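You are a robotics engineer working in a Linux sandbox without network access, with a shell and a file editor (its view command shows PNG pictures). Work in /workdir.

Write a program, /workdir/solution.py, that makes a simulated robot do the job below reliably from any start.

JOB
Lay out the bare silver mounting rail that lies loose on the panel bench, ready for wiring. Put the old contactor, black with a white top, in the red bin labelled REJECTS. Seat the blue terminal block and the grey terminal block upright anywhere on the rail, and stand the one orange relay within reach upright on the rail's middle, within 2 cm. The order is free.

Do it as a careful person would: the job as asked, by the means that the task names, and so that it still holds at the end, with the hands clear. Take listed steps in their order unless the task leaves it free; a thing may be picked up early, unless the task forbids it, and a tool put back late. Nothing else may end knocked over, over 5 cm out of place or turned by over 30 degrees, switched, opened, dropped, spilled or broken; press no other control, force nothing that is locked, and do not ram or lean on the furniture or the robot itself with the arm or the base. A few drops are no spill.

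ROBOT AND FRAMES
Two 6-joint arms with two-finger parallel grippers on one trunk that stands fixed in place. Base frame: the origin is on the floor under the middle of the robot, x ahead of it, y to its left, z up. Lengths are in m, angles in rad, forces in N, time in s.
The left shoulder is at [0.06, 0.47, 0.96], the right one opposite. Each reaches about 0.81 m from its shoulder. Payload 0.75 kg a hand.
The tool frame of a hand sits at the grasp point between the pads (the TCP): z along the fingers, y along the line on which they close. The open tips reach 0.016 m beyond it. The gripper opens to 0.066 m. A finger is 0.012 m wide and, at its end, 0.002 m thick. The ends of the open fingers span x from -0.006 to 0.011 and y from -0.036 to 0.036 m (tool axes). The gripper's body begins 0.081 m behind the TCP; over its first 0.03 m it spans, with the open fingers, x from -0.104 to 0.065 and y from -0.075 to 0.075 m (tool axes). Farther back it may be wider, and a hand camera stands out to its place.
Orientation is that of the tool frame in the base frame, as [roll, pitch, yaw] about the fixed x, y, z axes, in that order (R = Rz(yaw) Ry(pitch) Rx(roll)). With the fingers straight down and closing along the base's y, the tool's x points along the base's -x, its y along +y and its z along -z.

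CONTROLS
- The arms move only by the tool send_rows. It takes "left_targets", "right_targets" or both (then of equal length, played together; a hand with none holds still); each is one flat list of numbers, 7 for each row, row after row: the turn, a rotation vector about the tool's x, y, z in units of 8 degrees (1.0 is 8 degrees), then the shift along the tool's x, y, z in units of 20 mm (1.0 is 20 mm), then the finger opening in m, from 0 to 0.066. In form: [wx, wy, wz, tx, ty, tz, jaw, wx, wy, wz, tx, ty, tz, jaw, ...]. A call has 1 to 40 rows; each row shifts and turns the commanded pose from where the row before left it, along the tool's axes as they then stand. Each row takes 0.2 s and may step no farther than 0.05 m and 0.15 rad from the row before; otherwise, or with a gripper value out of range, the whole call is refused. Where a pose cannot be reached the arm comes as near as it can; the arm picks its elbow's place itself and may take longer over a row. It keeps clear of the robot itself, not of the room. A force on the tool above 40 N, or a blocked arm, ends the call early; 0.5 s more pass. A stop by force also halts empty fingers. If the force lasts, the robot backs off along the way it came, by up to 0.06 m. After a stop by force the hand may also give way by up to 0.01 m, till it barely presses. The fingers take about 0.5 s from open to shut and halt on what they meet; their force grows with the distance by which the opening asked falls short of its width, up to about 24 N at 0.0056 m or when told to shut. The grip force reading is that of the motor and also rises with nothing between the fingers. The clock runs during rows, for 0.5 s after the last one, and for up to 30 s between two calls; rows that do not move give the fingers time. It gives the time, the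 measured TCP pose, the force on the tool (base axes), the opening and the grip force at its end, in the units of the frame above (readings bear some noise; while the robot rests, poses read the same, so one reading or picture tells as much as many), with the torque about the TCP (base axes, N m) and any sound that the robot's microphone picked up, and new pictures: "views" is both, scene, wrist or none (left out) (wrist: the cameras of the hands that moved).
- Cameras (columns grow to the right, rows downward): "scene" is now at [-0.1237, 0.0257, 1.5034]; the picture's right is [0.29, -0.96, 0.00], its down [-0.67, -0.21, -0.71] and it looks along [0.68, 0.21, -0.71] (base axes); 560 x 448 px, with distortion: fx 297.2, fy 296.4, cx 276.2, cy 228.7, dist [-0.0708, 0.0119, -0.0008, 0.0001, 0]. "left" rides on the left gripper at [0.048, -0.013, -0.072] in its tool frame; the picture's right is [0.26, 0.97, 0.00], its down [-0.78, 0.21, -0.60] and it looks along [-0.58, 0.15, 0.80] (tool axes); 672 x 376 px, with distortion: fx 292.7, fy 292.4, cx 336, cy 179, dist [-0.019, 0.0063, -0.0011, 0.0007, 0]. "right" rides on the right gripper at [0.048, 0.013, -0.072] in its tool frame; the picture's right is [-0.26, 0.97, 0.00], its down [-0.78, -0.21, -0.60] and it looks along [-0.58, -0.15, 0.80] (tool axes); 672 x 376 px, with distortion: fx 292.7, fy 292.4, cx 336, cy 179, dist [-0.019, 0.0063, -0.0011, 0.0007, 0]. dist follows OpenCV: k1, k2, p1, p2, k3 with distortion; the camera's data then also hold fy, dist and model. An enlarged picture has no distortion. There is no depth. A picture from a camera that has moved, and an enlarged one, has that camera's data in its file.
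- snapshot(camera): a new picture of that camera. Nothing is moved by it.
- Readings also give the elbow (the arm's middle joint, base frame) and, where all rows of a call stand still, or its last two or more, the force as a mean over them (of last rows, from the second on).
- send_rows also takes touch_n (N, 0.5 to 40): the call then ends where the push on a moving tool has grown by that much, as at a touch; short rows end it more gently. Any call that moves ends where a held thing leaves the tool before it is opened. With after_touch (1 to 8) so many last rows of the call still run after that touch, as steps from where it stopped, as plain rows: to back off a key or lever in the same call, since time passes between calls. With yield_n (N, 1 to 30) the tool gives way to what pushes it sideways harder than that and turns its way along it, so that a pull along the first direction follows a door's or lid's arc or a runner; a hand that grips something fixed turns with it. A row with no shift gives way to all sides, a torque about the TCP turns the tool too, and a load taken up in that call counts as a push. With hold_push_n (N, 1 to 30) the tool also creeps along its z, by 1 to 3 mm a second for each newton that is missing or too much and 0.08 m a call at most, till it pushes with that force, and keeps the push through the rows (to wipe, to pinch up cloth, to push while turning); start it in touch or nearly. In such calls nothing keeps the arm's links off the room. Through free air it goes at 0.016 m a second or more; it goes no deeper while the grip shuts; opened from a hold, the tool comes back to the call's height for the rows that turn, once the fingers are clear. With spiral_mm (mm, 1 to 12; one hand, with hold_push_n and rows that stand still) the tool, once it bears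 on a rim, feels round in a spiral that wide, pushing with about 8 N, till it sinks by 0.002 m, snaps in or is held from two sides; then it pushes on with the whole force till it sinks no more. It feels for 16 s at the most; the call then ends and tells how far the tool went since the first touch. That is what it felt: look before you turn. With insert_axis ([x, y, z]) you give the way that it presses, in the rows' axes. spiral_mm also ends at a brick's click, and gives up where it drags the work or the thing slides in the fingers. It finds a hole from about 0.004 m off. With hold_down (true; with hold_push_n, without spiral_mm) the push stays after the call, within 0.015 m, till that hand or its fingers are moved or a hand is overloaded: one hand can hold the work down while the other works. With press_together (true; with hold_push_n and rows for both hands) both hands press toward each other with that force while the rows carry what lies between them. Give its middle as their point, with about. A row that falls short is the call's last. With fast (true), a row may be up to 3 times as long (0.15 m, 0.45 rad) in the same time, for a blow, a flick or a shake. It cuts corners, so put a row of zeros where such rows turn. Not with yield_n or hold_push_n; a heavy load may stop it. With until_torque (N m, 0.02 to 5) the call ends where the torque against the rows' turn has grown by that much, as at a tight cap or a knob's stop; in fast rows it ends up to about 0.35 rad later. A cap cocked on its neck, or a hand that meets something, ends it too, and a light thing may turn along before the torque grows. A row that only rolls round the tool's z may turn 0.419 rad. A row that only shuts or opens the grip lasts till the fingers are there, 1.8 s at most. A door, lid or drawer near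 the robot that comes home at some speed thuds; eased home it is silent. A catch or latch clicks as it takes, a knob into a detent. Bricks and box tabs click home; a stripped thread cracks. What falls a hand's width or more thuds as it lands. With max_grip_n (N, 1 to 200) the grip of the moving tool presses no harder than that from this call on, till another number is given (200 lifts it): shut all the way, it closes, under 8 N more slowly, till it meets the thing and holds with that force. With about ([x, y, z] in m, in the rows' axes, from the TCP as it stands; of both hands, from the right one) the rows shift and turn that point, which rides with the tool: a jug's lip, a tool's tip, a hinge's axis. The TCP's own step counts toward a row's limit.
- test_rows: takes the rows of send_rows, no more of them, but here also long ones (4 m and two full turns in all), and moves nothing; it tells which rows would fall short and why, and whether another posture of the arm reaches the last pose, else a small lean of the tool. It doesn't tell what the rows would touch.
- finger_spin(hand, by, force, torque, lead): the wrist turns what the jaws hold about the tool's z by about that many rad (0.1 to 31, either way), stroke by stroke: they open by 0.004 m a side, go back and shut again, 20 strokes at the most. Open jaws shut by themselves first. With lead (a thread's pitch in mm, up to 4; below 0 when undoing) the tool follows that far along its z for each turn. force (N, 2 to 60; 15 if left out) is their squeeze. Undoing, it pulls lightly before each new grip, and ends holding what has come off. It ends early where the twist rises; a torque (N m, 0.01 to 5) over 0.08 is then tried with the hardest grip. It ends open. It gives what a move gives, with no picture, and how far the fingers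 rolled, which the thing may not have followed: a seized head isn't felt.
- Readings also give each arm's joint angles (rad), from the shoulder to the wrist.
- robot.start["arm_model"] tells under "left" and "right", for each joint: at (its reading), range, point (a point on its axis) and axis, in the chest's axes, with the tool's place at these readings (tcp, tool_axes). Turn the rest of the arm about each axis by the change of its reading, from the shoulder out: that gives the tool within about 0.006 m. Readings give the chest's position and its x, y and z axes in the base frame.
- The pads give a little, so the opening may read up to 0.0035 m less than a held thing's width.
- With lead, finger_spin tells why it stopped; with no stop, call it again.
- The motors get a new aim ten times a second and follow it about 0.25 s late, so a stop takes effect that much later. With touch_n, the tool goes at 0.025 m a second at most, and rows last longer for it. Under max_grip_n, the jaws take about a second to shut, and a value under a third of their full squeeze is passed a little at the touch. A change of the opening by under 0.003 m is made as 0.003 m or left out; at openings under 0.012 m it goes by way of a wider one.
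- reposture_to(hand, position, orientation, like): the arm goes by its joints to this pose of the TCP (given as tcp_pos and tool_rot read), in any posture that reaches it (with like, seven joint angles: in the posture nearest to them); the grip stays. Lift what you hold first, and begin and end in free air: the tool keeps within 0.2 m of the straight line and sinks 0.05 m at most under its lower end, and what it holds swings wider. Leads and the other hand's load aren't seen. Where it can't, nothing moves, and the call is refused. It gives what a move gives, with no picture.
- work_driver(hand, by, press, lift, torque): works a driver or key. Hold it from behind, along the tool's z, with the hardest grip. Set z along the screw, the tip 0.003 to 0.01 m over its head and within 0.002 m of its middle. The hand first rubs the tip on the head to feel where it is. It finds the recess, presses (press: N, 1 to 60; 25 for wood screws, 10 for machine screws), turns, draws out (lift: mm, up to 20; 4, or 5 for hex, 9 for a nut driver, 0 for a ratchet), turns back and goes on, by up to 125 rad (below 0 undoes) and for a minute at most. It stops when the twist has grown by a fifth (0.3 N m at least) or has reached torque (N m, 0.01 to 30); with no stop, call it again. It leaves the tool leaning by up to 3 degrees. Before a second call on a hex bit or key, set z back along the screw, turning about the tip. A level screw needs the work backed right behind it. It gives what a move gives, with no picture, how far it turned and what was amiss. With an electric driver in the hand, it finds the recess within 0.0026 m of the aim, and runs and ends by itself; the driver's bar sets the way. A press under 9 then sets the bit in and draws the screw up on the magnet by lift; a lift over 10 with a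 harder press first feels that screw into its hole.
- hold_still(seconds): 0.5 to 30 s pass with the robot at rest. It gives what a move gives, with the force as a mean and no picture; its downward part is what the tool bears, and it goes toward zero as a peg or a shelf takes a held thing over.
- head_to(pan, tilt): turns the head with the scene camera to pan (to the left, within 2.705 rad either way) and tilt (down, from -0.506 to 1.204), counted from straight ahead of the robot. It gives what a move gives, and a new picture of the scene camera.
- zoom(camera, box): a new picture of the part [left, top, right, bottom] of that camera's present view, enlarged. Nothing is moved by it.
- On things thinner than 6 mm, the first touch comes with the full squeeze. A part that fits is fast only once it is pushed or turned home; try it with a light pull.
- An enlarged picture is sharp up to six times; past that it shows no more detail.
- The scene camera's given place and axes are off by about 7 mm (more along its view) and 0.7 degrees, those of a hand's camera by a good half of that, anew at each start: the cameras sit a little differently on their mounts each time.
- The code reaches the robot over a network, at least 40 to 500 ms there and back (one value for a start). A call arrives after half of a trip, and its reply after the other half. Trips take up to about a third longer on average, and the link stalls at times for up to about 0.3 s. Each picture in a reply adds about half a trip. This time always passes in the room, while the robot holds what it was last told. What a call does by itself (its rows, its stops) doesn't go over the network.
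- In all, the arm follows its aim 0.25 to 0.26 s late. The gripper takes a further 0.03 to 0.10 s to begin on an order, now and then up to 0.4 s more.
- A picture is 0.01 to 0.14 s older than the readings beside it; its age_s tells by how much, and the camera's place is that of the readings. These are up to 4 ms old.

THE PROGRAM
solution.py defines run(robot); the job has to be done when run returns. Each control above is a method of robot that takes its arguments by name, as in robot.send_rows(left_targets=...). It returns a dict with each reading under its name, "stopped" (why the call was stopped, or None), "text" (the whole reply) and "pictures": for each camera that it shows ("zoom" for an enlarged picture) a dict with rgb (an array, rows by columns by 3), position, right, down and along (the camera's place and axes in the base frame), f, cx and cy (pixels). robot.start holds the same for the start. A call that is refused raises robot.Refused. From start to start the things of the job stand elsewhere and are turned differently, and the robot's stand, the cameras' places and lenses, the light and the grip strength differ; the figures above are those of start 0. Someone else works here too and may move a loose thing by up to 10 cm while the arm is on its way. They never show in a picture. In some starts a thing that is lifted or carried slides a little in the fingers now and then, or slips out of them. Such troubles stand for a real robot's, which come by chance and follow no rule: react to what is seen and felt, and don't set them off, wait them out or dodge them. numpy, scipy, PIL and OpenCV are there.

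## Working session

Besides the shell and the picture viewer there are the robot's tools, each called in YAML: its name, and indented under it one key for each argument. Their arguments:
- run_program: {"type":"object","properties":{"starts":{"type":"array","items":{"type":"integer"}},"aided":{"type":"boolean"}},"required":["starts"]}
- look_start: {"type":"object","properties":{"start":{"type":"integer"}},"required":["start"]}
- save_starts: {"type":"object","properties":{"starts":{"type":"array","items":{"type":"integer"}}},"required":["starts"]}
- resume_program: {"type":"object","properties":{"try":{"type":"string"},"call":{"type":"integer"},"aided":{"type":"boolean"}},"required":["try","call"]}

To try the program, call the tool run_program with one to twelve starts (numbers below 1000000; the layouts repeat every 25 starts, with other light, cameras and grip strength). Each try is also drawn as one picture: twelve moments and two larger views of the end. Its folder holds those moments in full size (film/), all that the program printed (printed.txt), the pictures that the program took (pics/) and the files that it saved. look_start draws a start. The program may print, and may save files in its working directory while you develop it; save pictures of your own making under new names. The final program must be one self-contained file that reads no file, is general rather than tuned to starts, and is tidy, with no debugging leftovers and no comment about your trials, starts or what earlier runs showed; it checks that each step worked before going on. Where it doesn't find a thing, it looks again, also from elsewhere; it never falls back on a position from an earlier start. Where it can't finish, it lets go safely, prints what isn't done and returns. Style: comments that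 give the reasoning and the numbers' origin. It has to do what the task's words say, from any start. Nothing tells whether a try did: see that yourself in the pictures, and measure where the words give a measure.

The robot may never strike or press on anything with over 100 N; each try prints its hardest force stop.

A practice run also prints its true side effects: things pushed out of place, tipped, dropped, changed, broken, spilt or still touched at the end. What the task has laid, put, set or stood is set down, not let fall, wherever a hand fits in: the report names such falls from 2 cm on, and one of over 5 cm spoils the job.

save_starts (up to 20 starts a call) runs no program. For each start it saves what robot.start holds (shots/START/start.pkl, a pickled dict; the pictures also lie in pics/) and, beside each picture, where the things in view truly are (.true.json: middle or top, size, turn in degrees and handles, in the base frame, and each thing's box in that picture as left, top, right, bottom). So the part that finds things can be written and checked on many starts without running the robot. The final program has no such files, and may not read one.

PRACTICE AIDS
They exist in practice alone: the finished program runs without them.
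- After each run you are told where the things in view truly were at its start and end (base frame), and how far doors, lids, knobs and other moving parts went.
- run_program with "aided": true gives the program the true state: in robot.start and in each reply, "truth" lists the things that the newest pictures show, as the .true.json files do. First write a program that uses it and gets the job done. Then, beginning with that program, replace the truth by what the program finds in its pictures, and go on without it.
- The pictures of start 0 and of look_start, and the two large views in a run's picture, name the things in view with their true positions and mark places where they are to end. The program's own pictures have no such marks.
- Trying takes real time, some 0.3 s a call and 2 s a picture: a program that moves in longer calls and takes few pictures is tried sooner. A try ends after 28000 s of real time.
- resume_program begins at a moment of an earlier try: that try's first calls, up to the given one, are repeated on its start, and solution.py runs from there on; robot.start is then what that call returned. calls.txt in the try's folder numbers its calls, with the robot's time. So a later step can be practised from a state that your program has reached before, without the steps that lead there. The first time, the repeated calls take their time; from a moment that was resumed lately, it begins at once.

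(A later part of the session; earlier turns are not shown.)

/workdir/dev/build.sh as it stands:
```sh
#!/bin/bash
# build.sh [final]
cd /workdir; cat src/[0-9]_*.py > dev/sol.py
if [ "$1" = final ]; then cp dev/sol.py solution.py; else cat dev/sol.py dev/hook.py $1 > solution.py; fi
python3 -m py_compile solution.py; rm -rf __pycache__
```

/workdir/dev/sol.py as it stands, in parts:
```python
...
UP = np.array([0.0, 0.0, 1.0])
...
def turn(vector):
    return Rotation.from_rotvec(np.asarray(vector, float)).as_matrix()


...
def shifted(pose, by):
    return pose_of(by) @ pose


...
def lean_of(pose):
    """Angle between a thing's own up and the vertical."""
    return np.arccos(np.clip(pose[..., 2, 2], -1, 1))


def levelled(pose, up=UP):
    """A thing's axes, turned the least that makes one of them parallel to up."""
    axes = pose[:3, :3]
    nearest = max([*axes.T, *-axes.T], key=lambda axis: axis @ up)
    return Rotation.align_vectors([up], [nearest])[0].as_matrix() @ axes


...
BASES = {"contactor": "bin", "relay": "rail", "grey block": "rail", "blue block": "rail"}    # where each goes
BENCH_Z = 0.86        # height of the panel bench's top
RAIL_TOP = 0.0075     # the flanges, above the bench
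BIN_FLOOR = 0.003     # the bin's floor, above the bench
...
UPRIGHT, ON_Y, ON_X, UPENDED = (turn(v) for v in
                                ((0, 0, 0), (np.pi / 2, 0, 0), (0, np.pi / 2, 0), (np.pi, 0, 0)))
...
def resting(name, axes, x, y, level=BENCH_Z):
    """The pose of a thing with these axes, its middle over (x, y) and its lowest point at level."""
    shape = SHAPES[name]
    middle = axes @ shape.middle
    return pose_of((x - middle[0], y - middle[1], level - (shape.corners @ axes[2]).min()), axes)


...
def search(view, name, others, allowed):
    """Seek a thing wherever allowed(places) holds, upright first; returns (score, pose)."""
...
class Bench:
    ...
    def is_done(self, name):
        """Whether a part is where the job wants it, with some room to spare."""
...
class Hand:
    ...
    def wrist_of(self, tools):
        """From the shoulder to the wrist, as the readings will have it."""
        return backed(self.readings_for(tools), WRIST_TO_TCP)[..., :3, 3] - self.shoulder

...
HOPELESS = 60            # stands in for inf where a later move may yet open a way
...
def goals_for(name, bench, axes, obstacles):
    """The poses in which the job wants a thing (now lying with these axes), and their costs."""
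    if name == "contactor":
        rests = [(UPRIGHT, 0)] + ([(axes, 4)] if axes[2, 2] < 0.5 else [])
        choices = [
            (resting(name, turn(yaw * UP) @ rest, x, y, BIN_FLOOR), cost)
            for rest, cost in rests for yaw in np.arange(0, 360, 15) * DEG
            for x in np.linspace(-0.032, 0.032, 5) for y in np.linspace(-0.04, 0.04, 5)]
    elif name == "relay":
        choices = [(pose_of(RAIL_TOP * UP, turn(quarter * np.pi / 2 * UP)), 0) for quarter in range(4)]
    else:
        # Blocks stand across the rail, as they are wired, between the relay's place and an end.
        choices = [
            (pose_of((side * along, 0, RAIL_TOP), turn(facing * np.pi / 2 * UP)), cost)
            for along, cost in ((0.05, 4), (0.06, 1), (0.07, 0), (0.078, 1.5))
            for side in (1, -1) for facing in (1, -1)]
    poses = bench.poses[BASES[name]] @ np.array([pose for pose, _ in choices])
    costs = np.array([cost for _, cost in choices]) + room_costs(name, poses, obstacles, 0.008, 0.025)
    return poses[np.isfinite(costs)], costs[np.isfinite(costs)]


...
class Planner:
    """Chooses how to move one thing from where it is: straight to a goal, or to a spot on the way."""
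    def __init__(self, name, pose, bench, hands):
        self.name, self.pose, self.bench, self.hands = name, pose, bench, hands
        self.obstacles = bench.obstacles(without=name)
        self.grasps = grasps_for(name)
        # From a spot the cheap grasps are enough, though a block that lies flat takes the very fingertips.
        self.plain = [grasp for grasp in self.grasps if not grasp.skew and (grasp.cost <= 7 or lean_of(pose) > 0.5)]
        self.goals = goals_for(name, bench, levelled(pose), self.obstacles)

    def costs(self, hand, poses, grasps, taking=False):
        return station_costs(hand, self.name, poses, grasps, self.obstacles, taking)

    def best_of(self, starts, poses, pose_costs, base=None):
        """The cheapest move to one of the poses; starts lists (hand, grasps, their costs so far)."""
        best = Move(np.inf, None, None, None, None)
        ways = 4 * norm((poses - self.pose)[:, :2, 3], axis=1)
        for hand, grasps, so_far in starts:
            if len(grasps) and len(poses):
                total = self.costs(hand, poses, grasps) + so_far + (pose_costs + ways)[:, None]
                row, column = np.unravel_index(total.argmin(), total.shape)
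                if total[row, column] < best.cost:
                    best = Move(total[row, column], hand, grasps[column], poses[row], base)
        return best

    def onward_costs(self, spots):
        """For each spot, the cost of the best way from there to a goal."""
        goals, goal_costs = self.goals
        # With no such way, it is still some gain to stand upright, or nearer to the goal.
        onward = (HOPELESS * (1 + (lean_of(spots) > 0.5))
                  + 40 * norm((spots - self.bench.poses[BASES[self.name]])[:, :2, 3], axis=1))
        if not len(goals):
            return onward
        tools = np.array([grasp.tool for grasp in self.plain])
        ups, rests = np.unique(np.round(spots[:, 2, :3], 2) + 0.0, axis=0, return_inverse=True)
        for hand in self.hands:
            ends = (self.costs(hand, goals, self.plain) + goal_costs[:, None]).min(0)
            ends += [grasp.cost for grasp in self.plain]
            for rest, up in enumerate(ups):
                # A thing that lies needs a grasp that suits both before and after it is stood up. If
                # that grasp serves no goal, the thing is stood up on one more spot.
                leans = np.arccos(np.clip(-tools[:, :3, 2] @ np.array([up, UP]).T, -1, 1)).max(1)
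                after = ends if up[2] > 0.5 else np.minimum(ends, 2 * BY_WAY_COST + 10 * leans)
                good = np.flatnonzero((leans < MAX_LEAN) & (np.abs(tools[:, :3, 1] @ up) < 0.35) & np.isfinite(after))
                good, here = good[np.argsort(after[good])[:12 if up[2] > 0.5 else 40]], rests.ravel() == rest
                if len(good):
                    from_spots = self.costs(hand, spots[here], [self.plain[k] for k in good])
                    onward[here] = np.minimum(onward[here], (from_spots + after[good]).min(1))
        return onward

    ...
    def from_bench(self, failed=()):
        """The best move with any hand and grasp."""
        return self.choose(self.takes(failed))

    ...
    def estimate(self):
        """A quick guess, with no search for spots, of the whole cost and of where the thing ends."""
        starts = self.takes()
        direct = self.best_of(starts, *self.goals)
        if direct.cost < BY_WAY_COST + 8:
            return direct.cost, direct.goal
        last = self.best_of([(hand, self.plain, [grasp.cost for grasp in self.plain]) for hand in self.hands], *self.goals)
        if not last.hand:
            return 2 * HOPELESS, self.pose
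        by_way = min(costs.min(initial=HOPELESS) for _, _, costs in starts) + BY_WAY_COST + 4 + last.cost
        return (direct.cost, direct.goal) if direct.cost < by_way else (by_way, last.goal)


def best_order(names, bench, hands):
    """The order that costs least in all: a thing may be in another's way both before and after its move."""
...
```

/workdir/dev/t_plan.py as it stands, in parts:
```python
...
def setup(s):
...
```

```bash
cd /workdir; dev/build.sh; cd dev; (OMP_NUM_THREADS=1 timeout 400 python3 t_plan.py 0 1 2 3 4 5 6 7 8 9 10 11 12 > o0.txt 2>&1 &  OMP_NUM_THREADS=1 timeout 400 python3 t_plan.py 13 14 15 16 17 18 19 20 21 22 23 24 > o1.txt 2>&1; wait); cat o0.txt o1.txt
python3 - <<'E'
import ast,re,collections
s=open('/workdir/dev/sol.py').read(); t=ast.parse(s)
defs=set()
for n in ast.walk(t):
    if isinstance(n,(ast.FunctionDef,ast.ClassDef)): defs.add(n.name)
for n in t.body:
    if isinstance(n,ast.Assign):
        for x in n.targets:
            for y in ast.walk(x):
                if isinstance(y,ast.Name): defs.add(y.id)
    if isinstance(n,(ast.Import,ast.ImportFrom)):
        for a in n.names: defs.add(a.asname or a.name)
use=collections.Counter([n.id for n in ast.walk(t) if isinstance(n,ast.Name) and isinstance(n.ctx,ast.Load)]+[n.attr for n in ast.walk(t) if isinstance(n,ast.Attribute)])
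print('unused:',[d for d in defs if not use[d] and not d.startswith('__')])
print('long lines:',[(i+1,len(l)) for i,l in enumerate(s.split('\n')) if len(l)>122])
print([ (i+1,l.strip()) for i,l in enumerate(s.split('\n')) if re.search(r'trial|\bruns?\b.*\d|start \d|debug|TODO|open\(|pickle|truth',l)])
E
```

```text
0 33  | con l11/g0/38/545>536 | rel r3/g0/30/488>540 | gre r14/g8/38/553>499 | blu r6/g0/38/558>535 12s
1 57  | con r34/g0/45/432>539* | con l15/g3/45/530>556 | blu r3/g0/30/545>456 | rel r2/g0/22/531>459 | gre r18/g7/45/575>510 31s
2 53  | con l24/g5/60/546>542 | rel r3/g0/30/531>541 | gre r10/g0/45/554>569 | blu l15/g10/30/547>533 24s
3 53  | con r22/g0/30/464>533* | con l6/g0/45/493>529 | rel r3/g0/30/398>532 | gre r15/g4/45/576>547 | blu l14/g4/30/557>569 34s
4 41  | con r28/g3/38/437>544* | con l3/g0/22/486>541 | rel r7/g0/30/561>487 | gre r3/g0/23/530>529 | blu l3/g0/38/501>536 43s
5 26  | con l5/g3/22/523>534 | gre l12/g0/45/586>499 | rel r5/g0/22/523>563 | blu l4/g0/30/455>544 13s
6 27  | con l9/g3/45/526>539 | rel r5/g0/45/479>531 | gre r12/g7/37/561>482 | blu l2/g0/22/462>527 10s
7 52  | con r27/g0/22/505>522* | con l13/g3/53/520>546 | gre l16/g4/38/597>462 | rel r6/g0/45/556>429 | blu l2/g0/22/491>526 32s
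8 33  | con l8/g3/45/532>507 | rel r3/g0/30/547>443 | gre r12/g0/45/586>415 | blu r9/g2/23/574>461 11s
9 48  | con l30/g2/-53/554>541 | gre l4/g0/38/543>536 | rel r6/g0/45/452>548 | blu r9/g0/45/381>569 28s
10 59  | con r29/g3/38/457>534* | con l9/g3/45/501>531 | blu l3/g0/15/524>538 | gre l24/g7/38/590>566 | rel r2/g0/22/478>523 39s
11 43  | con l9/g0/-45/524>488 | gre r24/g10/45/572>518 | blu l8/g2/22/572>440 | rel r3/g0/22/522>535 24s
12 6  | con l2/g0/-0/530>393 | rel l2/g0/15/540>380 | gre l1/g0/-0/521>397 | blu l1/g0/-8/429>482 20s
13 49  | con r34/g0/53/354>539* | con l4/g0/22/511>552 | rel r1/g0/22/530>516 | gre r11/g7/30/558>417 | blu l3/g0/30/486>535 44s
14 40  | con l16/g3/-45/538>561 | blu l4/g0/-15/488>564 | gre r17/g4/38/589>490 | rel r3/g0/30/524>544 12s
15 92  | blu l2/g0/15/477>540 | gre l20/g7/38/578>556 | rel r3/g0/30/507>544 | con r68/g3/60/550>516* | con l35/g3/-52/529>578 37s
16 132  | con l23/g2/45/512>576 | blu l5/g0/30/486>564 | gre r83/g18/60/595>524* | gre l30/g7/30/530>593 | rel r21/g0/15/536>524* | rel l6/g2/30/513>553 35s
17 43  | con l11/g3/52/537>552 | rel r11/g0/45/589>504 | gre r18/g7/38/591>454 | blu l2/g0/30/475>535 8s
18 38  | con r22/g0/38/505>534* | con l4/g0/30/496>534 | gre r4/g0/30/545>454 | rel r4/g0/38/539>408 | blu l8/g0/30/575>475 38s
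19 52  | con r27/g0/38/506>534* | con l10/g0/-45/471>541 | gre r11/g0/45/567>554 | blu l9/g0/37/562>536 | rel r5/g0/-37/504>509 35s
20 90  | con r31/g0/38/536>527* | con l15/g3/-52/434>549 | gre r43/g12/60/585>589 | rel r7/g2/30/449>550 | blu l9/g2/45/523>532 38s
21 56  | con l12/g3/-45/523>544 | blu l2/g0/7/531>490 | gre l24/g0/45/593>596 | rel r18/g0/38/545>516* | rel l1/g0/15/533>501 23s
22 29  | con l12/g0/53/521>544 | blu l2/g0/22/468>523 | rel r3/g0/30/452>545 | gre r12/g7/38/546>447 14s
23 20  | con l9/g3/-45/465>523 | rel r4/g0/30/500>555 | gre r4/g0/38/457>535 | blu l3/g0/15/493>545 16s
24 46  | con r16/g3/53/493>562 | blu r3/g0/-22/544>532 | rel r1/g0/15/515>543 | gre r25/g7/30/571>529 16s
unused: ['run']
long lines: [(1630, 123)]
[]
```

```bash
cd /workdir; sed -n 1626,1632p dev/sol.py; python3 - <<'E'
p='src/5_plan.py'; s=open(p).read()
old='''        last = self.best_of([(hand, self.plain, [grasp.cost for grasp in self.plain]) for hand in self.hands], *self.goals)
'''
new='''        plain_costs = [grasp.cost for grasp in self.plain]
        last = self.best_of([(hand, self.plain, plain_costs) for hand in self.hands], *self.goals)
'''
assert old in s; open(p,'w').write(s.replace(old,new))
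E
dev/build.sh final; cp -r src dev/src_v028; cd dev; OMP_NUM_THREADS=1 timeout 200 python3 t_plan.py 8 18; cd ..; grep -c "DEV HOOKS" solution.py; tail -12 solution.py; md5sum solution.py
```

```text
        starts = self.takes()
        direct = self.best_of(starts, *self.goals)
        if direct.cost < BY_WAY_COST + 8:
            return direct.cost, direct.goal
        last = self.best_of([(hand, self.plain, [grasp.cost for grasp in self.plain]) for hand in self.hands], *self.goals)
        if not last.hand:
            return 2 * HOPELESS, self.pose
8 33  | con l8/g3/45/532>507 | rel r3/g0/30/547>443 | gre r12/g0/45/586>415 | blu r9/g2/23/574>461 11s
18 38  | con r22/g0/38/505>534* | con l4/g0/30/496>534 | gre r4/g0/30/545>454 | rel r4/g0/38/539>408 | blu l8/g0/30/575>475 39s
0
            print(f"Not done: the {name} is not {'in' if BASES[name] == 'bin' else 'on'} the {BASES[name]}.")
        if not undone:
            print("Done: the contactor is in the bin, and the relay and both blocks stand on the rail.")


def run(robot):
    job = Job(robot)
    try:
        job.do()
    except (Trouble, robot.Refused) as trouble:
        print(f"Giving up, as {trouble}.")
    job.report()
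1888c38c1915ad43013e503b6bcb30a5  solution.py
```

run_program:
  starts: [300,302,304,306,308,310,312,314,316,318,320,322]

```text
start 300: the program ran to its end; ended at 579 s after 139 calls; force stops 0; side effects: none; picture: runs/028_start300/film.png
truly, at the start (base frame, m): contactor middle [0.431, -0.065, 0.9], turned -135.0 degrees; terminal block middle [0.308, 0.068, 0.882], turned 128.0 degrees; mounting rail middle [0.491, -0.02, 0.864], turned -56.0 degrees; terminal block middle [0.599, -0.121, 0.882], turned 148.0 degrees; relay middle [0.492, -0.13, 0.887], turned 74.0 degrees
truly, at the end (base frame, m): contactor middle [0.625, 0.283, 0.903], turned -78.0 degrees; terminal block middle [0.45, 0.04, 0.889], turned 37.0 degrees; mounting rail middle [0.491, -0.019, 0.864], turned -56.0 degrees; terminal block middle [0.533, -0.076, 0.889], turned -146.0 degrees; relay middle [0.492, -0.018, 0.895], turned 34.0 degrees
truly, parts that move: top panel bench drawer slides from 0 (shut) to 540 (open) mm: 0 at the start, 0 to 0 on the way, 0 at the end; marker printer print button slides from 0 (shut) to 4 (open) mm: -0 at the start, -0 to -0 on the way, -0 at the end; marker printer power switch turns from 0 (shut) to 50 (open) degrees: -0 at the start, -0 to -0 on the way, -0 at the end; second panel bench drawer slides from 0 (shut) to 540 (open) mm: 0 at the start, 0 to 0 on the way, 0 at the end
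Looking again, as the contactor is not where it was.
Done: the contactor is in the bin, and the relay and both blocks stand on the rail.

start 302: the program ran to its end; ended at 942 s after 216 calls; force stops 0; side effects: none; picture: runs/028_start302/film.png
truly, at the start (base frame, m): contactor middle [0.571, -0.023, 0.9], turned 118.0 degrees; terminal block middle [0.332, -0.054, 0.882], turned 38.0 degrees; mounting rail middle [0.465, 0.008, 0.864], turned 43.0 degrees; terminal block middle [0.693, -0.199, 0.882], turned -169.0 degrees; relay middle [0.611, -0.267, 0.887], turned -111.0 degrees
truly, at the end (base frame, m): contactor middle [0.688, 0.157, 0.903], turned 152.0 degrees; terminal block middle [0.516, 0.053, 0.889], turned 132.0 degrees; mounting rail middle [0.465, 0.008, 0.864], turned 43.0 degrees; terminal block middle [0.414, -0.038, 0.889], turned -47.0 degrees; relay middle [0.458, 0.002, 0.895], turned -47.0 degrees
truly, parts that move: top panel bench drawer slides from 0 (shut) to 540 (open) mm: 0 at the start, 0 to 0 on the way, 0 at the end; marker printer print button slides from 0 (shut) to 4 (open) mm: -0 at the start, -0 to -0 on the way, -0 at the end; marker printer power switch turns from 0 (shut) to 50 (open) degrees: -0 at the start, -0 to -0 on the way, -0 at the end; second panel bench drawer slides from 0 (shut) to 540 (open) mm: 0 at the start, 0 to 0 on the way, 0 at the end
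Looking again, as the contactor is not where it was.
Looking again, as the contactor slipped out.
Done: the contactor is in the bin, and the relay and both blocks stand on the rail.

start 304: the program ran to its end; ended at 704 s after 176 calls; force stops 0; side effects: none; picture: runs/028_start304/film.png
truly, at the start (base frame, m): contactor middle [0.471, -0.124, 0.9], turned -135.0 degrees; rejects bin top [0.573, 0.229, 0.863], turned -24.0 degrees; terminal block middle [0.421, 0.013, 0.882], turned -14.0 degrees; mounting rail middle [0.453, -0.057, 0.864], turned -135.0 degrees; terminal block middle [0.608, -0.256, 0.882], turned -168.0 degrees; relay middle [0.616, -0.152, 0.887], turned 142.0 degrees; picking bin middle [0.573, 0.229, 0.895], turned -24.0 degrees
truly, at the end (base frame, m): contactor middle [0.564, 0.207, 0.903], turned -114.0 degrees; terminal block middle [0.503, -0.006, 0.889], turned -46.0 degrees; mounting rail middle [0.453, -0.056, 0.864], turned -135.0 degrees; terminal block middle [0.404, -0.107, 0.889], turned -45.0 degrees; relay middle [0.452, -0.06, 0.895], turned 134.0 degrees
truly, parts that move: top panel bench drawer slides from 0 (shut) to 540 (open) mm: 0 at the start, 0 to 0 on the way, 0 at the end; second panel bench drawer slides from 0 (shut) to 540 (open) mm: 0 at the start, 0 to 0 on the way, 0 at the end; marker printer print button slides from 0 (shut) to 4 (open) mm: -0 at the start, -0 to -0 on the way, -0 at the end; marker printer power switch turns from 0 (shut) to 50 (open) degrees: -0 at the start, -0 to -0 on the way, -0 at the end
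Looking again, as the contactor is not as it seemed.
Done: the contactor is in the bin, and the relay and both blocks stand on the rail.

start 306: the program ran to its end; ended at 684 s after 168 calls; force stops 0; side effects: none; picture: runs/028_start306/film.png
truly, at the start (base frame, m): contactor middle [0.515, 0.013, 0.9], turned -67.0 degrees; terminal block middle [0.487, 0.203, 0.882], turned 1.0 degrees; mounting rail middle [0.467, 0.057, 0.864], turned -135.0 degrees; terminal block middle [0.602, -0.063, 0.882], turned -63.0 degrees; relay middle [0.579, -0.187, 0.887], turned 59.0 degrees
truly, at the end (base frame, m): contactor middle [0.715, 0.333, 0.903], turned -31.0 degrees; terminal block middle [0.519, 0.106, 0.889], turned -46.0 degrees; mounting rail middle [0.468, 0.057, 0.864], turned -135.0 degrees; terminal block middle [0.419, 0.009, 0.889], turned -45.0 degrees; relay middle [0.469, 0.056, 0.895], turned 135.0 degrees
truly, parts that move: top panel bench drawer slides from 0 (shut) to 540 (open) mm: 0 at the start, 0 to 0 on the way, 0 at the end; marker printer print button slides from 0 (shut) to 4 (open) mm: -0 at the start, -0 to -0 on the way, -0 at the end; second panel bench drawer slides from 0 (shut) to 540 (open) mm: 0 at the start, 0 to 0 on the way, 0 at the end; marker printer power switch turns from 0 (shut) to 50 (open) degrees: -0 at the start, -0 to -0 on the way, -0 at the end
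Looking again, as the contactor is not as it seemed.
Looking again, as the relay slipped out.
Done: the contactor is in the bin, and the relay and both blocks stand on the rail.

start 308: the program ran to its end; ended at 1295 s after 297 calls; force stops 2, the hardest at 40 N; side effects: none; picture: runs/028_start308/film.png
truly, at the start (base frame, m): contactor middle [0.515, -0.007, 0.9], turned 146.0 degrees; terminal block middle [0.373, 0.052, 0.882], turned 16.0 degrees; mounting rail middle [0.359, -0.043, 0.864], turned 133.0 degrees; terminal block middle [0.659, -0.093, 0.882], turned 7.0 degrees; relay middle [0.53, -0.092, 0.887], turned 81.0 degrees; picking bin middle [0.616, 0.241, 0.895], turned 9.0 degrees
truly, at the end (base frame, m): contactor middle [0.607, 0.241, 0.903], turned -172.0 degrees; terminal block middle [0.31, 0.008, 0.889], turned -138.0 degrees; mounting rail middle [0.359, -0.043, 0.864], turned 133.0 degrees; terminal block middle [0.407, -0.094, 0.889], turned -137.0 degrees; relay middle [0.358, -0.043, 0.895], turned 44.0 degrees
truly, parts that move: top panel bench drawer slides from 0 (shut) to 540 (open) mm: 0 at the start, 0 to 0 on the way, 0 at the end; marker printer print button slides from 0 (shut) to 4 (open) mm: -0 at the start, -0 to -0 on the way, -0 at the end; second panel bench drawer slides from 0 (shut) to 540 (open) mm: 0 at the start, 0 to 0 on the way, 0 at the end; marker printer power switch turns from 0 (shut) to 50 (open) degrees: -0 at the start, -0 to -0 on the way, -0 at the end
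Looking again, as the grey block is farther than it seemed.
Going on, though the right arm was stopped.
Going on, though the right arm was stopped.
Looking again, as the grey block slipped out.
Done: the contactor is in the bin, and the relay and both blocks stand on the rail.

start 310: the program ran to its end; ended at 921 s after 262 calls; force stops 0; side effects: none; picture: runs/028_start310/film.png
truly, at the start (base frame, m): contactor middle [0.511, -0.144, 0.9], turned -153.0 degrees; terminal block middle [0.518, 0.204, 0.882], turned 97.0 degrees; mounting rail middle [0.41, -0.018, 0.864], turned -15.0 degrees; terminal block middle [0.62, 0.101, 0.882], turned 99.0 degrees; relay middle [0.536, -0.24, 0.887], turned 6.0 degrees
truly, at the end (base frame, m): contactor middle [0.725, 0.302, 0.903], turned -45.0 degrees; terminal block middle [0.341, -0.001, 0.889], turned 75.0 degrees; mounting rail middle [0.411, -0.017, 0.864], turned -14.0 degrees; terminal block middle [0.481, -0.037, 0.889], turned 75.0 degrees; relay middle [0.413, -0.019, 0.895], turned 75.0 degrees
truly, parts that move: top panel bench drawer slides from 0 (shut) to 540 (open) mm: 0 at the start, 0 to 0 on the way, 0 at the end; marker printer print button slides from 0 (shut) to 4 (open) mm: -0 at the start, -0 to -0 on the way, -0 at the end; marker printer power switch turns from 0 (shut) to 50 (open) degrees: -0 at the start, -0 to -0 on the way, -0 at the end; second panel bench drawer slides from 0 (shut) to 540 (open) mm: 0 at the start, 0 to 0 on the way, 0 at the end
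Trying again, as the relay could not be lined up.
Done: the contactor is in the bin, and the relay and both blocks stand on the rail.

start 312: the program ran to its end; ended at 615 s after 168 calls; force stops 0; side effects: none; picture: runs/028_start312/film.png
truly, at the start (base frame, m): contactor middle [0.52, 0.302, 0.9], turned 3.0 degrees; rejects bin top [0.347, 0.533, 0.863], turned -108.0 degrees; terminal block middle [0.317, 0.191, 0.882], turned -169.0 degrees; mounting rail middle [0.39, 0.272, 0.864], turned -90.0 degrees; terminal block middle [0.548, 0.414, 0.882], turned -40.0 degrees; relay middle [0.609, 0.322, 0.887], turned -102.0 degrees; picking bin middle [0.348, 0.532, 0.895], turned -108.0 degrees
truly, at the end (base frame, m): contactor middle [0.351, 0.539, 0.903], turned -110.0 degrees; rejects bin top [0.347, 0.533, 0.863], turned -108.0 degrees; terminal block middle [0.39, 0.202, 0.889], turned 180.0 degrees; mounting rail middle [0.39, 0.272, 0.864], turned -90.0 degrees; terminal block middle [0.39, 0.342, 0.889], turned 0.0 degrees; relay middle [0.392, 0.271, 0.895], turned -91.0 degrees; picking bin middle [0.348, 0.532, 0.895], turned -108.0 degrees; insulated screwdriver middle [0.55, 0.741, 0.874], turned -90.0 degrees
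truly, parts that move: marker printer print button slides from 0 (shut) to 4 (open) mm: -0 at the start, -0 to -0 on the way, -0 at the end; top panel bench drawer slides from 0 (shut) to 540 (open) mm: 0 at the start, 0 to 0 on the way, 0 at the end; marker printer power switch turns from 0 (shut) to 50 (open) degrees: -0 at the start, -0 to -0 on the way, -0 at the end; second panel bench drawer slides from 0 (shut) to 540 (open) mm: 0 at the start, 0 to 0 on the way, 0 at the end
Looking again, as the contactor slipped out.
Looking again, as the contactor slipped out.
Done: the contactor is in the bin, and the relay and both blocks stand on the rail.

start 314: the program ran to its end; ended at 697 s after 149 calls; force stops 0; side effects: none; picture: runs/028_start314/film.png
truly, at the start (base frame, m): contactor middle [0.353, -0.084, 0.9], turned 76.0 degrees; rejects bin top [0.671, 0.136, 0.863], turned 61.0 degrees; terminal block middle [0.388, 0.156, 0.882], turned -130.0 degrees; mounting rail middle [0.462, 0.012, 0.864], turned 128.0 degrees; terminal block middle [0.581, 0.017, 0.882], turned 28.0 degrees; relay middle [0.542, -0.119, 0.887], turned -115.0 degrees
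truly, at the end (base frame, m): contactor middle [0.635, 0.15, 0.903], turned 150.0 degrees; terminal block middle [0.419, 0.067, 0.889], turned -142.0 degrees; mounting rail middle [0.462, 0.012, 0.864], turned 128.0 degrees; terminal block middle [0.505, -0.041, 0.889], turned 38.0 degrees; relay middle [0.463, 0.013, 0.895], turned -142.0 degrees
truly, parts that move: top panel bench drawer slides from 0 (shut) to 540 (open) mm: 0 at the start, 0 to 0 on the way, 0 at the end; marker printer print button slides from 0 (shut) to 4 (open) mm: -0 at the start, -0 to -0 on the way, -0 at the end; marker printer power switch turns from 0 (shut) to 50 (open) degrees: -0 at the start, -0 to -0 on the way, -0 at the end; second panel bench drawer slides from 0 (shut) to 540 (open) mm: 0 at the start, 0 to 0 on the way, 0 at the end
Done: the contactor is in the bin, and the relay and both blocks stand on the rail.

start 316: the program ran to its end; ended at 1684 s after 438 calls; force stops 0; side effects: none; picture: runs/028_start316/film.png
truly, at the start (base frame, m): contactor middle [0.467, -0.032, 0.9], turned -135.0 degrees; terminal block middle [0.455, 0.074, 0.882], turned -18.0 degrees; mounting rail middle [0.595, 0.131, 0.864], turned -47.0 degrees; terminal block middle [0.66, -0.035, 0.882], turned 154.0 degrees; relay middle [0.532, -0.162, 0.887], turned 23.0 degrees
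truly, at the end (base frame, m): contactor middle [0.702, 0.256, 0.903], turned -121.0 degrees; terminal block middle [0.547, 0.184, 0.889], turned 42.0 degrees; mounting rail middle [0.595, 0.13, 0.864], turned -47.0 degrees; terminal block middle [0.417, 0.109, 0.882], turned -139.0 degrees; relay middle [0.594, 0.134, 0.895], turned 134.0 degrees
truly, parts that move: top panel bench drawer slides from 0 (shut) to 540 (open) mm: 0 at the start, 0 to 0 on the way, 0 at the end; second panel bench drawer slides from 0 (shut) to 540 (open) mm: 0 at the start, 0 to 0 on the way, 0 at the end; marker printer print button slides from 0 (shut) to 4 (open) mm: -0 at the start, -0 to -0 on the way, -0 at the end; marker printer power switch turns from 0 (shut) to 50 (open) degrees: -0 at the start, -0 to -0 on the way, -0 at the end
Looking again, as the contactor slipped out.
Looking again, as the relay is not where it was.
Not done: the grey block is not on the rail.

start 318: the program ran to its end; ended at 697 s after 178 calls; force stops 0; side effects: none; picture: runs/028_start318/film.png
truly, at the start (base frame, m): contactor middle [0.442, -0.168, 0.9], turned 49.0 degrees; rejects bin top [0.578, 0.185, 0.863], turned -46.0 degrees; terminal block middle [0.475, 0.068, 0.882], turned 30.0 degrees; mounting rail middle [0.334, -0.034, 0.864], turned -22.0 degrees; terminal block middle [0.587, -0.249, 0.882], turned -38.0 degrees; relay middle [0.644, -0.179, 0.887], turned 33.0 degrees; picking bin middle [0.578, 0.185, 0.895], turned -46.0 degrees
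truly, at the end (base frame, m): contactor middle [0.564, 0.171, 0.903], turned -136.0 degrees; terminal block middle [0.4, -0.055, 0.889], turned 69.0 degrees; mounting rail middle [0.334, -0.034, 0.864], turned -22.0 degrees; terminal block middle [0.27, -0.006, 0.889], turned 69.0 degrees; relay middle [0.333, -0.033, 0.895], turned 70.0 degrees
truly, parts that move: top panel bench drawer slides from 0 (shut) to 540 (open) mm: 0 at the start, 0 to 0 on the way, 0 at the end; marker printer print button slides from 0 (shut) to 4 (open) mm: -0 at the start, -0 to -0 on the way, -0 at the end; marker printer power switch turns from 0 (shut) to 50 (open) degrees: -0 at the start, -0 to -0 on the way, -0 at the end; second panel bench drawer slides from 0 (shut) to 540 (open) mm: 0 at the start, 0 to 0 on the way, 0 at the end
Done: the contactor is in the bin, and the relay and both blocks stand on the rail.

start 320: the program ran to its end; ended at 1197 s after 279 calls; force stops 0; side effects: none; picture: runs/028_start320/film.png
truly, at the start (base frame, m): contactor middle [0.612, -0.177, 0.9], turned 147.0 degrees; terminal block middle [0.594, 0.082, 0.882], turned -32.0 degrees; mounting rail middle [0.511, -0.024, 0.864], turned -134.0 degrees; terminal block middle [0.637, 0.005, 0.882], turned -12.0 degrees; relay middle [0.535, -0.322, 0.887], turned -114.0 degrees
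truly, at the end (base frame, m): contactor middle [0.687, 0.182, 0.903], turned 171.0 degrees; terminal block middle [0.464, -0.074, 0.889], turned -44.0 degrees; mounting rail middle [0.511, -0.024, 0.864], turned -134.0 degrees; terminal block middle [0.562, 0.024, 0.889], turned -44.0 degrees; relay middle [0.513, -0.022, 0.895], turned -45.0 degrees
truly, parts that move: top panel bench drawer slides from 0 (shut) to 540 (open) mm: 0 at the start, 0 to 0 on the way, 0 at the end; marker printer print button slides from 0 (shut) to 4 (open) mm: -0 at the start, -0 to -0 on the way, -0 at the end; marker printer power switch turns from 0 (shut) to 50 (open) degrees: -0 at the start, -0 to -0 on the way, -0 at the end; second panel bench drawer slides from 0 (shut) to 540 (open) mm: 0 at the start, 0 to 0 on the way, 0 at the end
Looking again, as the grey block is farther than it seemed.
Trying again, as the blue block has slid too far in the fingers.
Done: the contactor is in the bin, and the relay and both blocks stand on the rail.

start 322: the program ran to its end; ended at 545 s after 142 calls; force stops 0; side effects: none; picture: runs/028_start322/film.png
truly, at the start (base frame, m): contactor middle [0.5, -0.035, 0.9], turned -152.0 degrees; rejects bin top [0.705, 0.298, 0.863], turned -72.0 degrees; terminal block middle [0.395, 0.08, 0.882], turned 158.0 degrees; mounting rail middle [0.442, 0.032, 0.864], turned -135.0 degrees; terminal block middle [0.62, -0.153, 0.882], turned 150.0 degrees; relay middle [0.541, -0.233, 0.887], turned 112.0 degrees
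truly, at the end (base frame, m): contactor middle [0.679, 0.288, 0.903], turned -73.0 degrees; terminal block middle [0.492, 0.079, 0.889], turned 135.0 degrees; mounting rail middle [0.442, 0.032, 0.864], turned -135.0 degrees; terminal block middle [0.393, -0.017, 0.889], turned 135.0 degrees; relay middle [0.445, 0.034, 0.895], turned 135.0 degrees
truly, parts that move: top panel bench drawer slides from 0 (shut) to 540 (open) mm: 0 at the start, 0 to 0 on the way, 0 at the end; second panel bench drawer slides from 0 (shut) to 540 (open) mm: 0 at the start, 0 to 0 on the way, 0 at the end; marker printer print button slides from 0 (shut) to 4 (open) mm: -0 at the start, -0 to -0 on the way, -0 at the end; marker printer power switch turns from 0 (shut) to 50 (open) degrees: -0 at the start, -0 to -0 on the way, -0 at the end
Done: the contactor is in the bin, and the relay and both blocks stand on the rail.
```

```bash
cd /workdir; cp solution.py dev/solution_v028_final.py; ls runs/028_start316 runs/028_start316/pics | head -20; ls runs/028_start316/pics | grep -c zoom; head -c 1200 runs/028_start316/calls.txt; echo; grep -n zoom runs/028_start316/calls.txt | cut -c1-110
```

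```text
runs/028_start316:
calls.txt
film
film.png
pics
printed.txt
solution.py

runs/028_start316/pics:
000_left.json
000_left.png
000_right.json
000_right.png
000_scene.json
000_scene.png
007_left.json
007_left.png
013_right.json
013_right.png
015_scene.json
30
1 0.8 s reposture_to
2 1.7 s reposture_to
3 10.3 s send_rows
4 16.3 s send_rows
5 17.1 s send_rows
6 25.8 s send_rows
7 34.4 s send_rows
8 39.4 s send_rows
9 40.2 s send_rows
10 41.5 s head_to
11 42.8 s head_to
12 43.0 s zoom
13 53.1 s head_to
14 54.3 s head_to
15 54.5 s zoom
16 88.1 s send_rows
17 90.9 s send_rows
18 91.7 s send_rows
19 95.0 s send_rows
20 95.8 s send_rows
21 97.7 s send_rows
22 98.5 s send_rows
23 100.7 s send_rows
24 101.5 s send_rows
25 103.2 s send_rows
26 105.8 s send_rows
27 106.6 s send_rows
28 113.4 s send_rows
29 114.2 s reposture_to
30 115.8 s send_rows
31 124.4 s send_rows
32 129.2 s send_rows
33 137.8 s send_rows
34 144.2 s send_rows
35 144.3 s zoom
36 162.3 s send_rows
37 170.9 s send_rows
38 179.5 s send_rows
39 187.3 s send_rows
40 188.1 s send_rows
41 190.8 s send_rows
42 191.6 s send_rows
43 197.9 s send_rows
44 198.7 s send_rows
45 207.5 s send_rows
46 212.1 s send_rows
47 212.9 s send_rows
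48 214.6 s send_rows
49 217.6 s send_rows
50 218.4 s send_rows
51 227.8 s send_rows
52 236.4 s send_rows
53 245.0 s send_rows
54 252.0 s send_rows
55 252.8 s send_rows
56 262.1 s send_rows
57 265.7 s send_rows
58 266.5 s send_rows
59 269.4 s send_rows
60 270.2
12:12 43.0 s zoom
15:15 54.5 s zoom
35:35 144.3 s zoom
69:69 320.5 s zoom
101:101 429.9 s zoom
111:111 478.7 s zoom
146:146 609.8 s zoom
189:189 800.0 s zoom
222:222 923.0 s zoom
253:253 1014.8 s zoom
288:288 1134.0 s zoom
325:325 1259.2 s zoom
357:357 1373.1 s zoom
390:390 1491.7 s zoom
438:438 1683.7 s zoom
```

View /workdir/runs/028_start316/film.png

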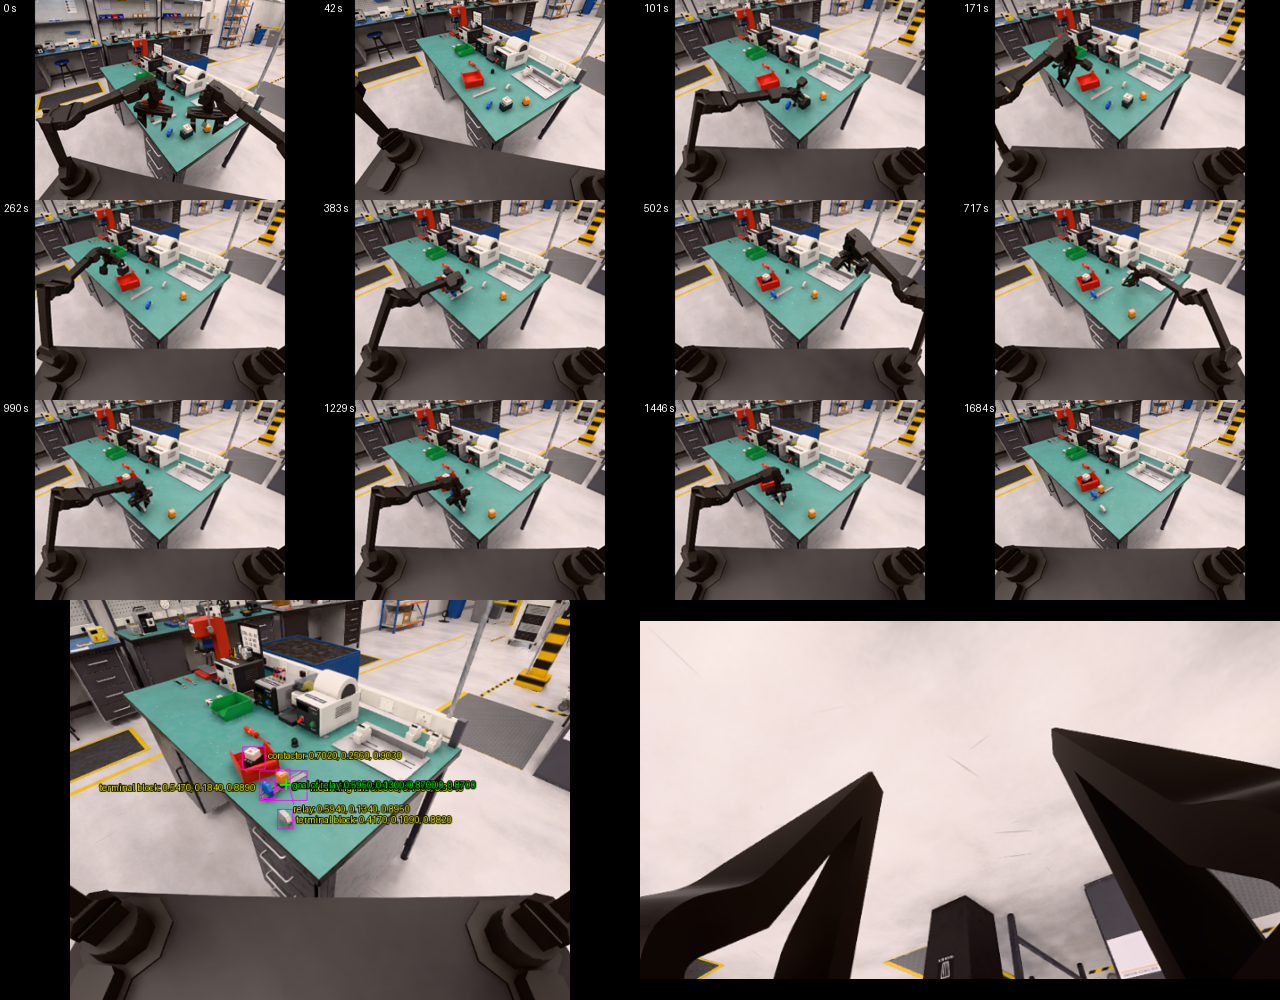

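```bash
cd /workdir; cat > dev/t30.py <<'E'
from t_plan import *
# layout 16 with the whole map shifted (camera and arm errors): does the plan get through?
def play(b,hands):
    o='';left=dict.fromkeys(BASES,4)
    while True:
        names=[n for n in BASES if not b.is_done(n) and left[n]]
        m=None
        for n in best_order(names,b,hands):
            m=Planner(n,b.poses[n],b,hands).from_bench()
            if m.hand: break
        if not m or not m.hand: break
        left[n]-=1; G=m.goal@m.grasp.tool
        o+=f' | {n[:3]} {m.hand.side[0]}{m.cost:.0f} w{m.grasp.width*1e3:.0f} r{1e3*norm(m.hand.wrist_of(G)):.0f}'+('*' if not m.base else f' @{1e3*(inv(b.poses["rail"])@m.goal)[0,3]:.0f}' if m.base=='rail' else '')
        b.poses[n]=m.goal
    return sum(b.is_done(n) for n in BASES),o
for a in sys.argv[2:]:
    b,hands=setup(int(sys.argv[1])); d=np.array([*map(float,a.split(',')),0])/1e3
    b.poses['contactor']=resting('contactor',UPRIGHT,*b.poses['bin'][:2,3],BENCH_Z+BIN_FLOOR)
    b.poses['grey block']=resting('grey block',turn(0.4*UP),0.424,-0.028)
    b.poses={n:shifted(p,d) for n,p in b.poses.items()}
    print(a,*play(b,hands),flush=True)
E
cd dev; echo OLD; OMP_NUM_THREADS=1 timeout 100 python3 t30.py 16 0,0 > o0.txt 2>&1 & OMP_NUM_THREADS=1 timeout 100 python3 t30.py 16 8,-6 > o1.txt 2>&1; wait; cat o0.txt o1.txt
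cd ..; python3 - <<'E'
p='src/5_plan.py'; s=open(p).read()
s=s.replace('''        # Blocks stand across the rail, as they are wired, between the relay's place and an end.
''','''        # Blocks stand across the rail, as they are wired, between the relay's place and an end. The
        # innermost and outermost places are for when both have to share one half.
''')
s=s.replace('''((0.05, 4), (0.06, 1), (0.07, 0), (0.078, 1.5))''','''((0.044, 7), (0.05, 4), (0.06, 1), (0.07, 0), (0.078, 1.5), (0.082, 3))''')
s=s.replace('''        self.goals = goals_for(name, bench, levelled(pose), self.obstacles)
''','''        self.goals = goals_for(name, bench, levelled(pose), self.obstacles)
        if name in BLOCKS and len(self.goals[0]) and not any(bench.is_done(block) for block in BLOCKS):
            self.leave_room()
''')
s=s.replace('''    def best_of(self, starts, poses, pose_costs, base=None):
''','''    def leave_room(self):
        """The first block pays extra for a goal that leaves the second only places at the limit of reach."""
        goals, costs = self.goals
        ends = costs + np.min([(self.costs(hand, goals, self.plain) + self.plain_costs).min(1) for hand in self.hands], 0)
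        # With their middles 36 mm apart, the blocks have 20 mm between them.
        left = np.where(norm(goals[:, None, :3, 3] - goals[:, :3, 3], axis=2) > 0.036, ends, np.inf).min(1)
        extra = np.clip(left - 12, 0, HOPELESS)
        self.goals = goals, costs + extra - extra.min()

    def best_of(self, starts, poses, pose_costs, base=None):
''')
s=s.replace('''and (grasp.cost <= 7 or lean_of(pose) > 0.5)]
''','''and (grasp.cost <= 7 or lean_of(pose) > 0.5)]
        self.plain_costs = np.array([grasp.cost for grasp in self.plain])
''')
s=s.replace('''            ends = (self.costs(hand, goals, self.plain) + goal_costs[:, None]).min(0)
            ends += [grasp.cost for grasp in self.plain]
''','''            ends = (self.costs(hand, goals, self.plain) + goal_costs[:, None]).min(0) + self.plain_costs
''')
s=s.replace('''        plain_costs = [grasp.cost for grasp in self.plain]
        last = self.best_of([(hand, self.plain, plain_costs) for hand''','''        last = self.best_of([(hand, self.plain, self.plain_costs) for hand''')
open(p,'w').write(s)
p='src/1_shapes.py'; s=open(p).read()
s=s.replace('''BENCH_Z = 0.86 ''','''BLOCKS = ("grey block", "blue block")
BENCH_Z = 0.86 ''')
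open(p,'w').write(s)
E
cat src/[0-9]_*.py > dev/sol.py; cd dev; echo NEW; OMP_NUM_THREADS=1 timeout 150 python3 t30.py 16 0,0 -10,8 15,0 > o0.txt 2>&1 & OMP_NUM_THREADS=1 timeout 150 python3 t30.py 16 8,-6 15,-15 -4,3 > o1.txt 2>&1; wait; cat o0.txt o1.txt
```

```text
OLD
0,0 4  | blu l5 w16 r558 @-70 | gre l30 w56 r593 @50 | rel r21 w35 r518* | rel l6 w35 r552 @0
8,-6 3  | rel r21 w35 r529* | rel l6 w35 r559 @-0 | blu l7 w16 r567 @-70 | gre r83 w16 r533* | gre r83 w16 r533* | gre r83 w16 r533* | gre r83 w16 r533*
NEW
0,0 4  | blu l10 w16 r546 @-82 | rel r22 w35 r529* | rel l7 w35 r552 @0 | gre l24 w56 r499 @-50
-10,8 4  | blu l6 w16 r539 @-82 | rel r20 w35 r529* | rel l6 w35 r562 @0 | gre l23 w56 r518 @-44
15,0 4  | blu l13 w16 r557 @-82 | rel r23 w35 r504* | rel l8 w35 r564 @-0 | gre l24 w56 r512 @-50
8,-6 4  | rel r21 w35 r529* | rel l6 w35 r559 @-0 | blu l15 w16 r556 @-82 | gre l25 w56 r514 @-44
15,-15 4  | rel r22 w35 r529* | rel l7 w35 r547 @-0 | blu l18 w16 r562 @-82 | gre l24 w56 r519 @-50
-4,3 4  | blu l8 w16 r541 @-82 | rel r22 w35 r529* | rel l7 w35 r547 @0 | gre l24 w56 r525 @-44
```

```bash
cd /workdir/dev; (OMP_NUM_THREADS=1 timeout 500 python3 t_plan.py 0 1 2 3 4 5 6 7 8 9 10 11 12 > o0.txt 2>&1 &  OMP_NUM_THREADS=1 timeout 500 python3 t_plan.py 13 14 15 16 17 18 19 20 21 22 23 24 > o1.txt 2>&1; wait); cat o0.txt o1.txt; awk 'length>122{print FILENAME": "FNR}' sol.py
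```

```text
0 33  | con l11/g0/38/545>536 | rel r3/g0/30/488>540 | gre r14/g8/38/553>499 | blu r6/g0/38/558>535 17s
1 57  | con r34/g0/45/432>539* | con l15/g3/45/530>556 | blu r3/g0/30/545>456 | rel r2/g0/22/531>459 | gre r18/g7/45/575>510 39s
2 53  | con l24/g5/60/546>542 | rel r3/g0/30/531>541 | gre r10/g0/45/554>569 | blu l15/g10/30/547>533 27s
3 53  | con r22/g0/30/464>533* | con l6/g0/45/493>529 | rel r3/g0/30/398>532 | gre r15/g4/45/576>547 | blu l14/g4/30/557>569 40s
4 41  | con r28/g3/38/437>544* | con l3/g0/22/486>541 | rel r7/g0/30/561>487 | gre r3/g0/23/530>529 | blu l3/g0/38/501>536 49s
5 26  | con l5/g3/22/523>534 | gre l12/g0/45/586>499 | rel r5/g0/22/523>563 | blu l4/g0/30/455>544 17s
6 27  | con l9/g3/45/526>539 | rel r5/g0/45/479>531 | gre r12/g7/37/561>482 | blu l2/g0/22/462>527 13s
7 52  | con r27/g0/22/505>522* | con l13/g3/53/520>546 | gre l16/g4/38/597>462 | rel r6/g0/45/556>429 | blu l2/g0/22/491>526 38s
8 33  | con l8/g3/45/532>507 | rel r3/g0/30/547>443 | gre r12/g0/45/586>415 | blu r9/g2/23/574>461 20s
9 48  | con l30/g2/-53/554>541 | gre l4/g0/38/543>536 | rel r6/g0/45/452>548 | blu r9/g0/45/381>569 31s
10 59  | con r29/g3/38/457>534* | con l9/g3/45/501>531 | blu l3/g0/15/524>538 | gre l24/g7/38/590>566 | rel r2/g0/22/478>523 47s
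11 43  | con l9/g0/-45/524>488 | gre r24/g10/45/572>518 | blu l8/g2/22/572>440 | rel r3/g0/22/522>535 28s
12 6  | con l2/g0/-0/530>393 | rel l2/g0/15/540>380 | gre l1/g0/-0/521>397 | blu l1/g0/-8/429>482 23s
13 49  | con r34/g0/53/354>539* | con l4/g0/22/511>552 | rel r1/g0/22/530>516 | gre r11/g7/30/558>417 | blu l3/g0/30/486>535 54s
14 40  | con l16/g3/-45/538>561 | blu l4/g0/-15/488>564 | gre r17/g4/38/589>490 | rel r3/g0/30/524>544 17s
15 92  | blu l2/g0/15/477>540 | gre l20/g7/38/578>556 | rel r3/g0/30/507>544 | con r68/g3/60/550>516* | con l35/g3/-52/529>578 39s
16 127  | con l23/g2/45/512>576 | blu l10/g0/30/486>553 | rel r21/g0/15/536>524* | rel l7/g2/30/513>553 | gre r74/g18/60/595>520* | gre l35/g0/-0/534>534* | gre l35/g0/-0/534>534* | gre l35/g0/-0/534>534* | gre l35/g0/-0/534>534* 60s
17 43  | con l11/g3/52/537>552 | rel r11/g0/45/589>504 | gre r18/g7/38/591>454 | blu l2/g0/30/475>535 13s
18 38  | con r22/g0/38/505>534* | con l4/g0/30/496>534 | gre r4/g0/30/545>454 | rel r4/g0/38/539>408 | blu l8/g0/30/575>475 47s
19 52  | con r27/g0/38/506>534* | con l10/g0/-45/471>541 | gre r11/g0/45/567>554 | blu l9/g0/37/562>536 | rel r5/g0/-37/504>509 41s
20 90  | con r31/g0/38/536>527* | con l15/g3/-52/434>549 | gre r43/g12/60/585>589 | rel r7/g2/30/449>550 | blu l9/g2/45/523>532 44s
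21 56  | con l12/g3/-45/523>544 | blu l2/g0/7/531>490 | gre l24/g0/45/593>596 | rel r18/g0/38/545>516* | rel l1/g0/15/533>501 27s
22 29  | con l12/g0/53/521>544 | blu l2/g0/22/468>523 | rel r3/g0/30/452>545 | gre r12/g7/38/546>447 17s
23 20  | con l9/g3/-45/465>523 | rel r4/g0/30/500>555 | gre r4/g0/38/457>535 | blu l3/g0/15/493>545 19s
24 46  | con r16/g3/53/493>562 | blu r3/g0/-22/544>532 | rel r1/g0/15/515>543 | gre r25/g7/30/571>529 20s
```

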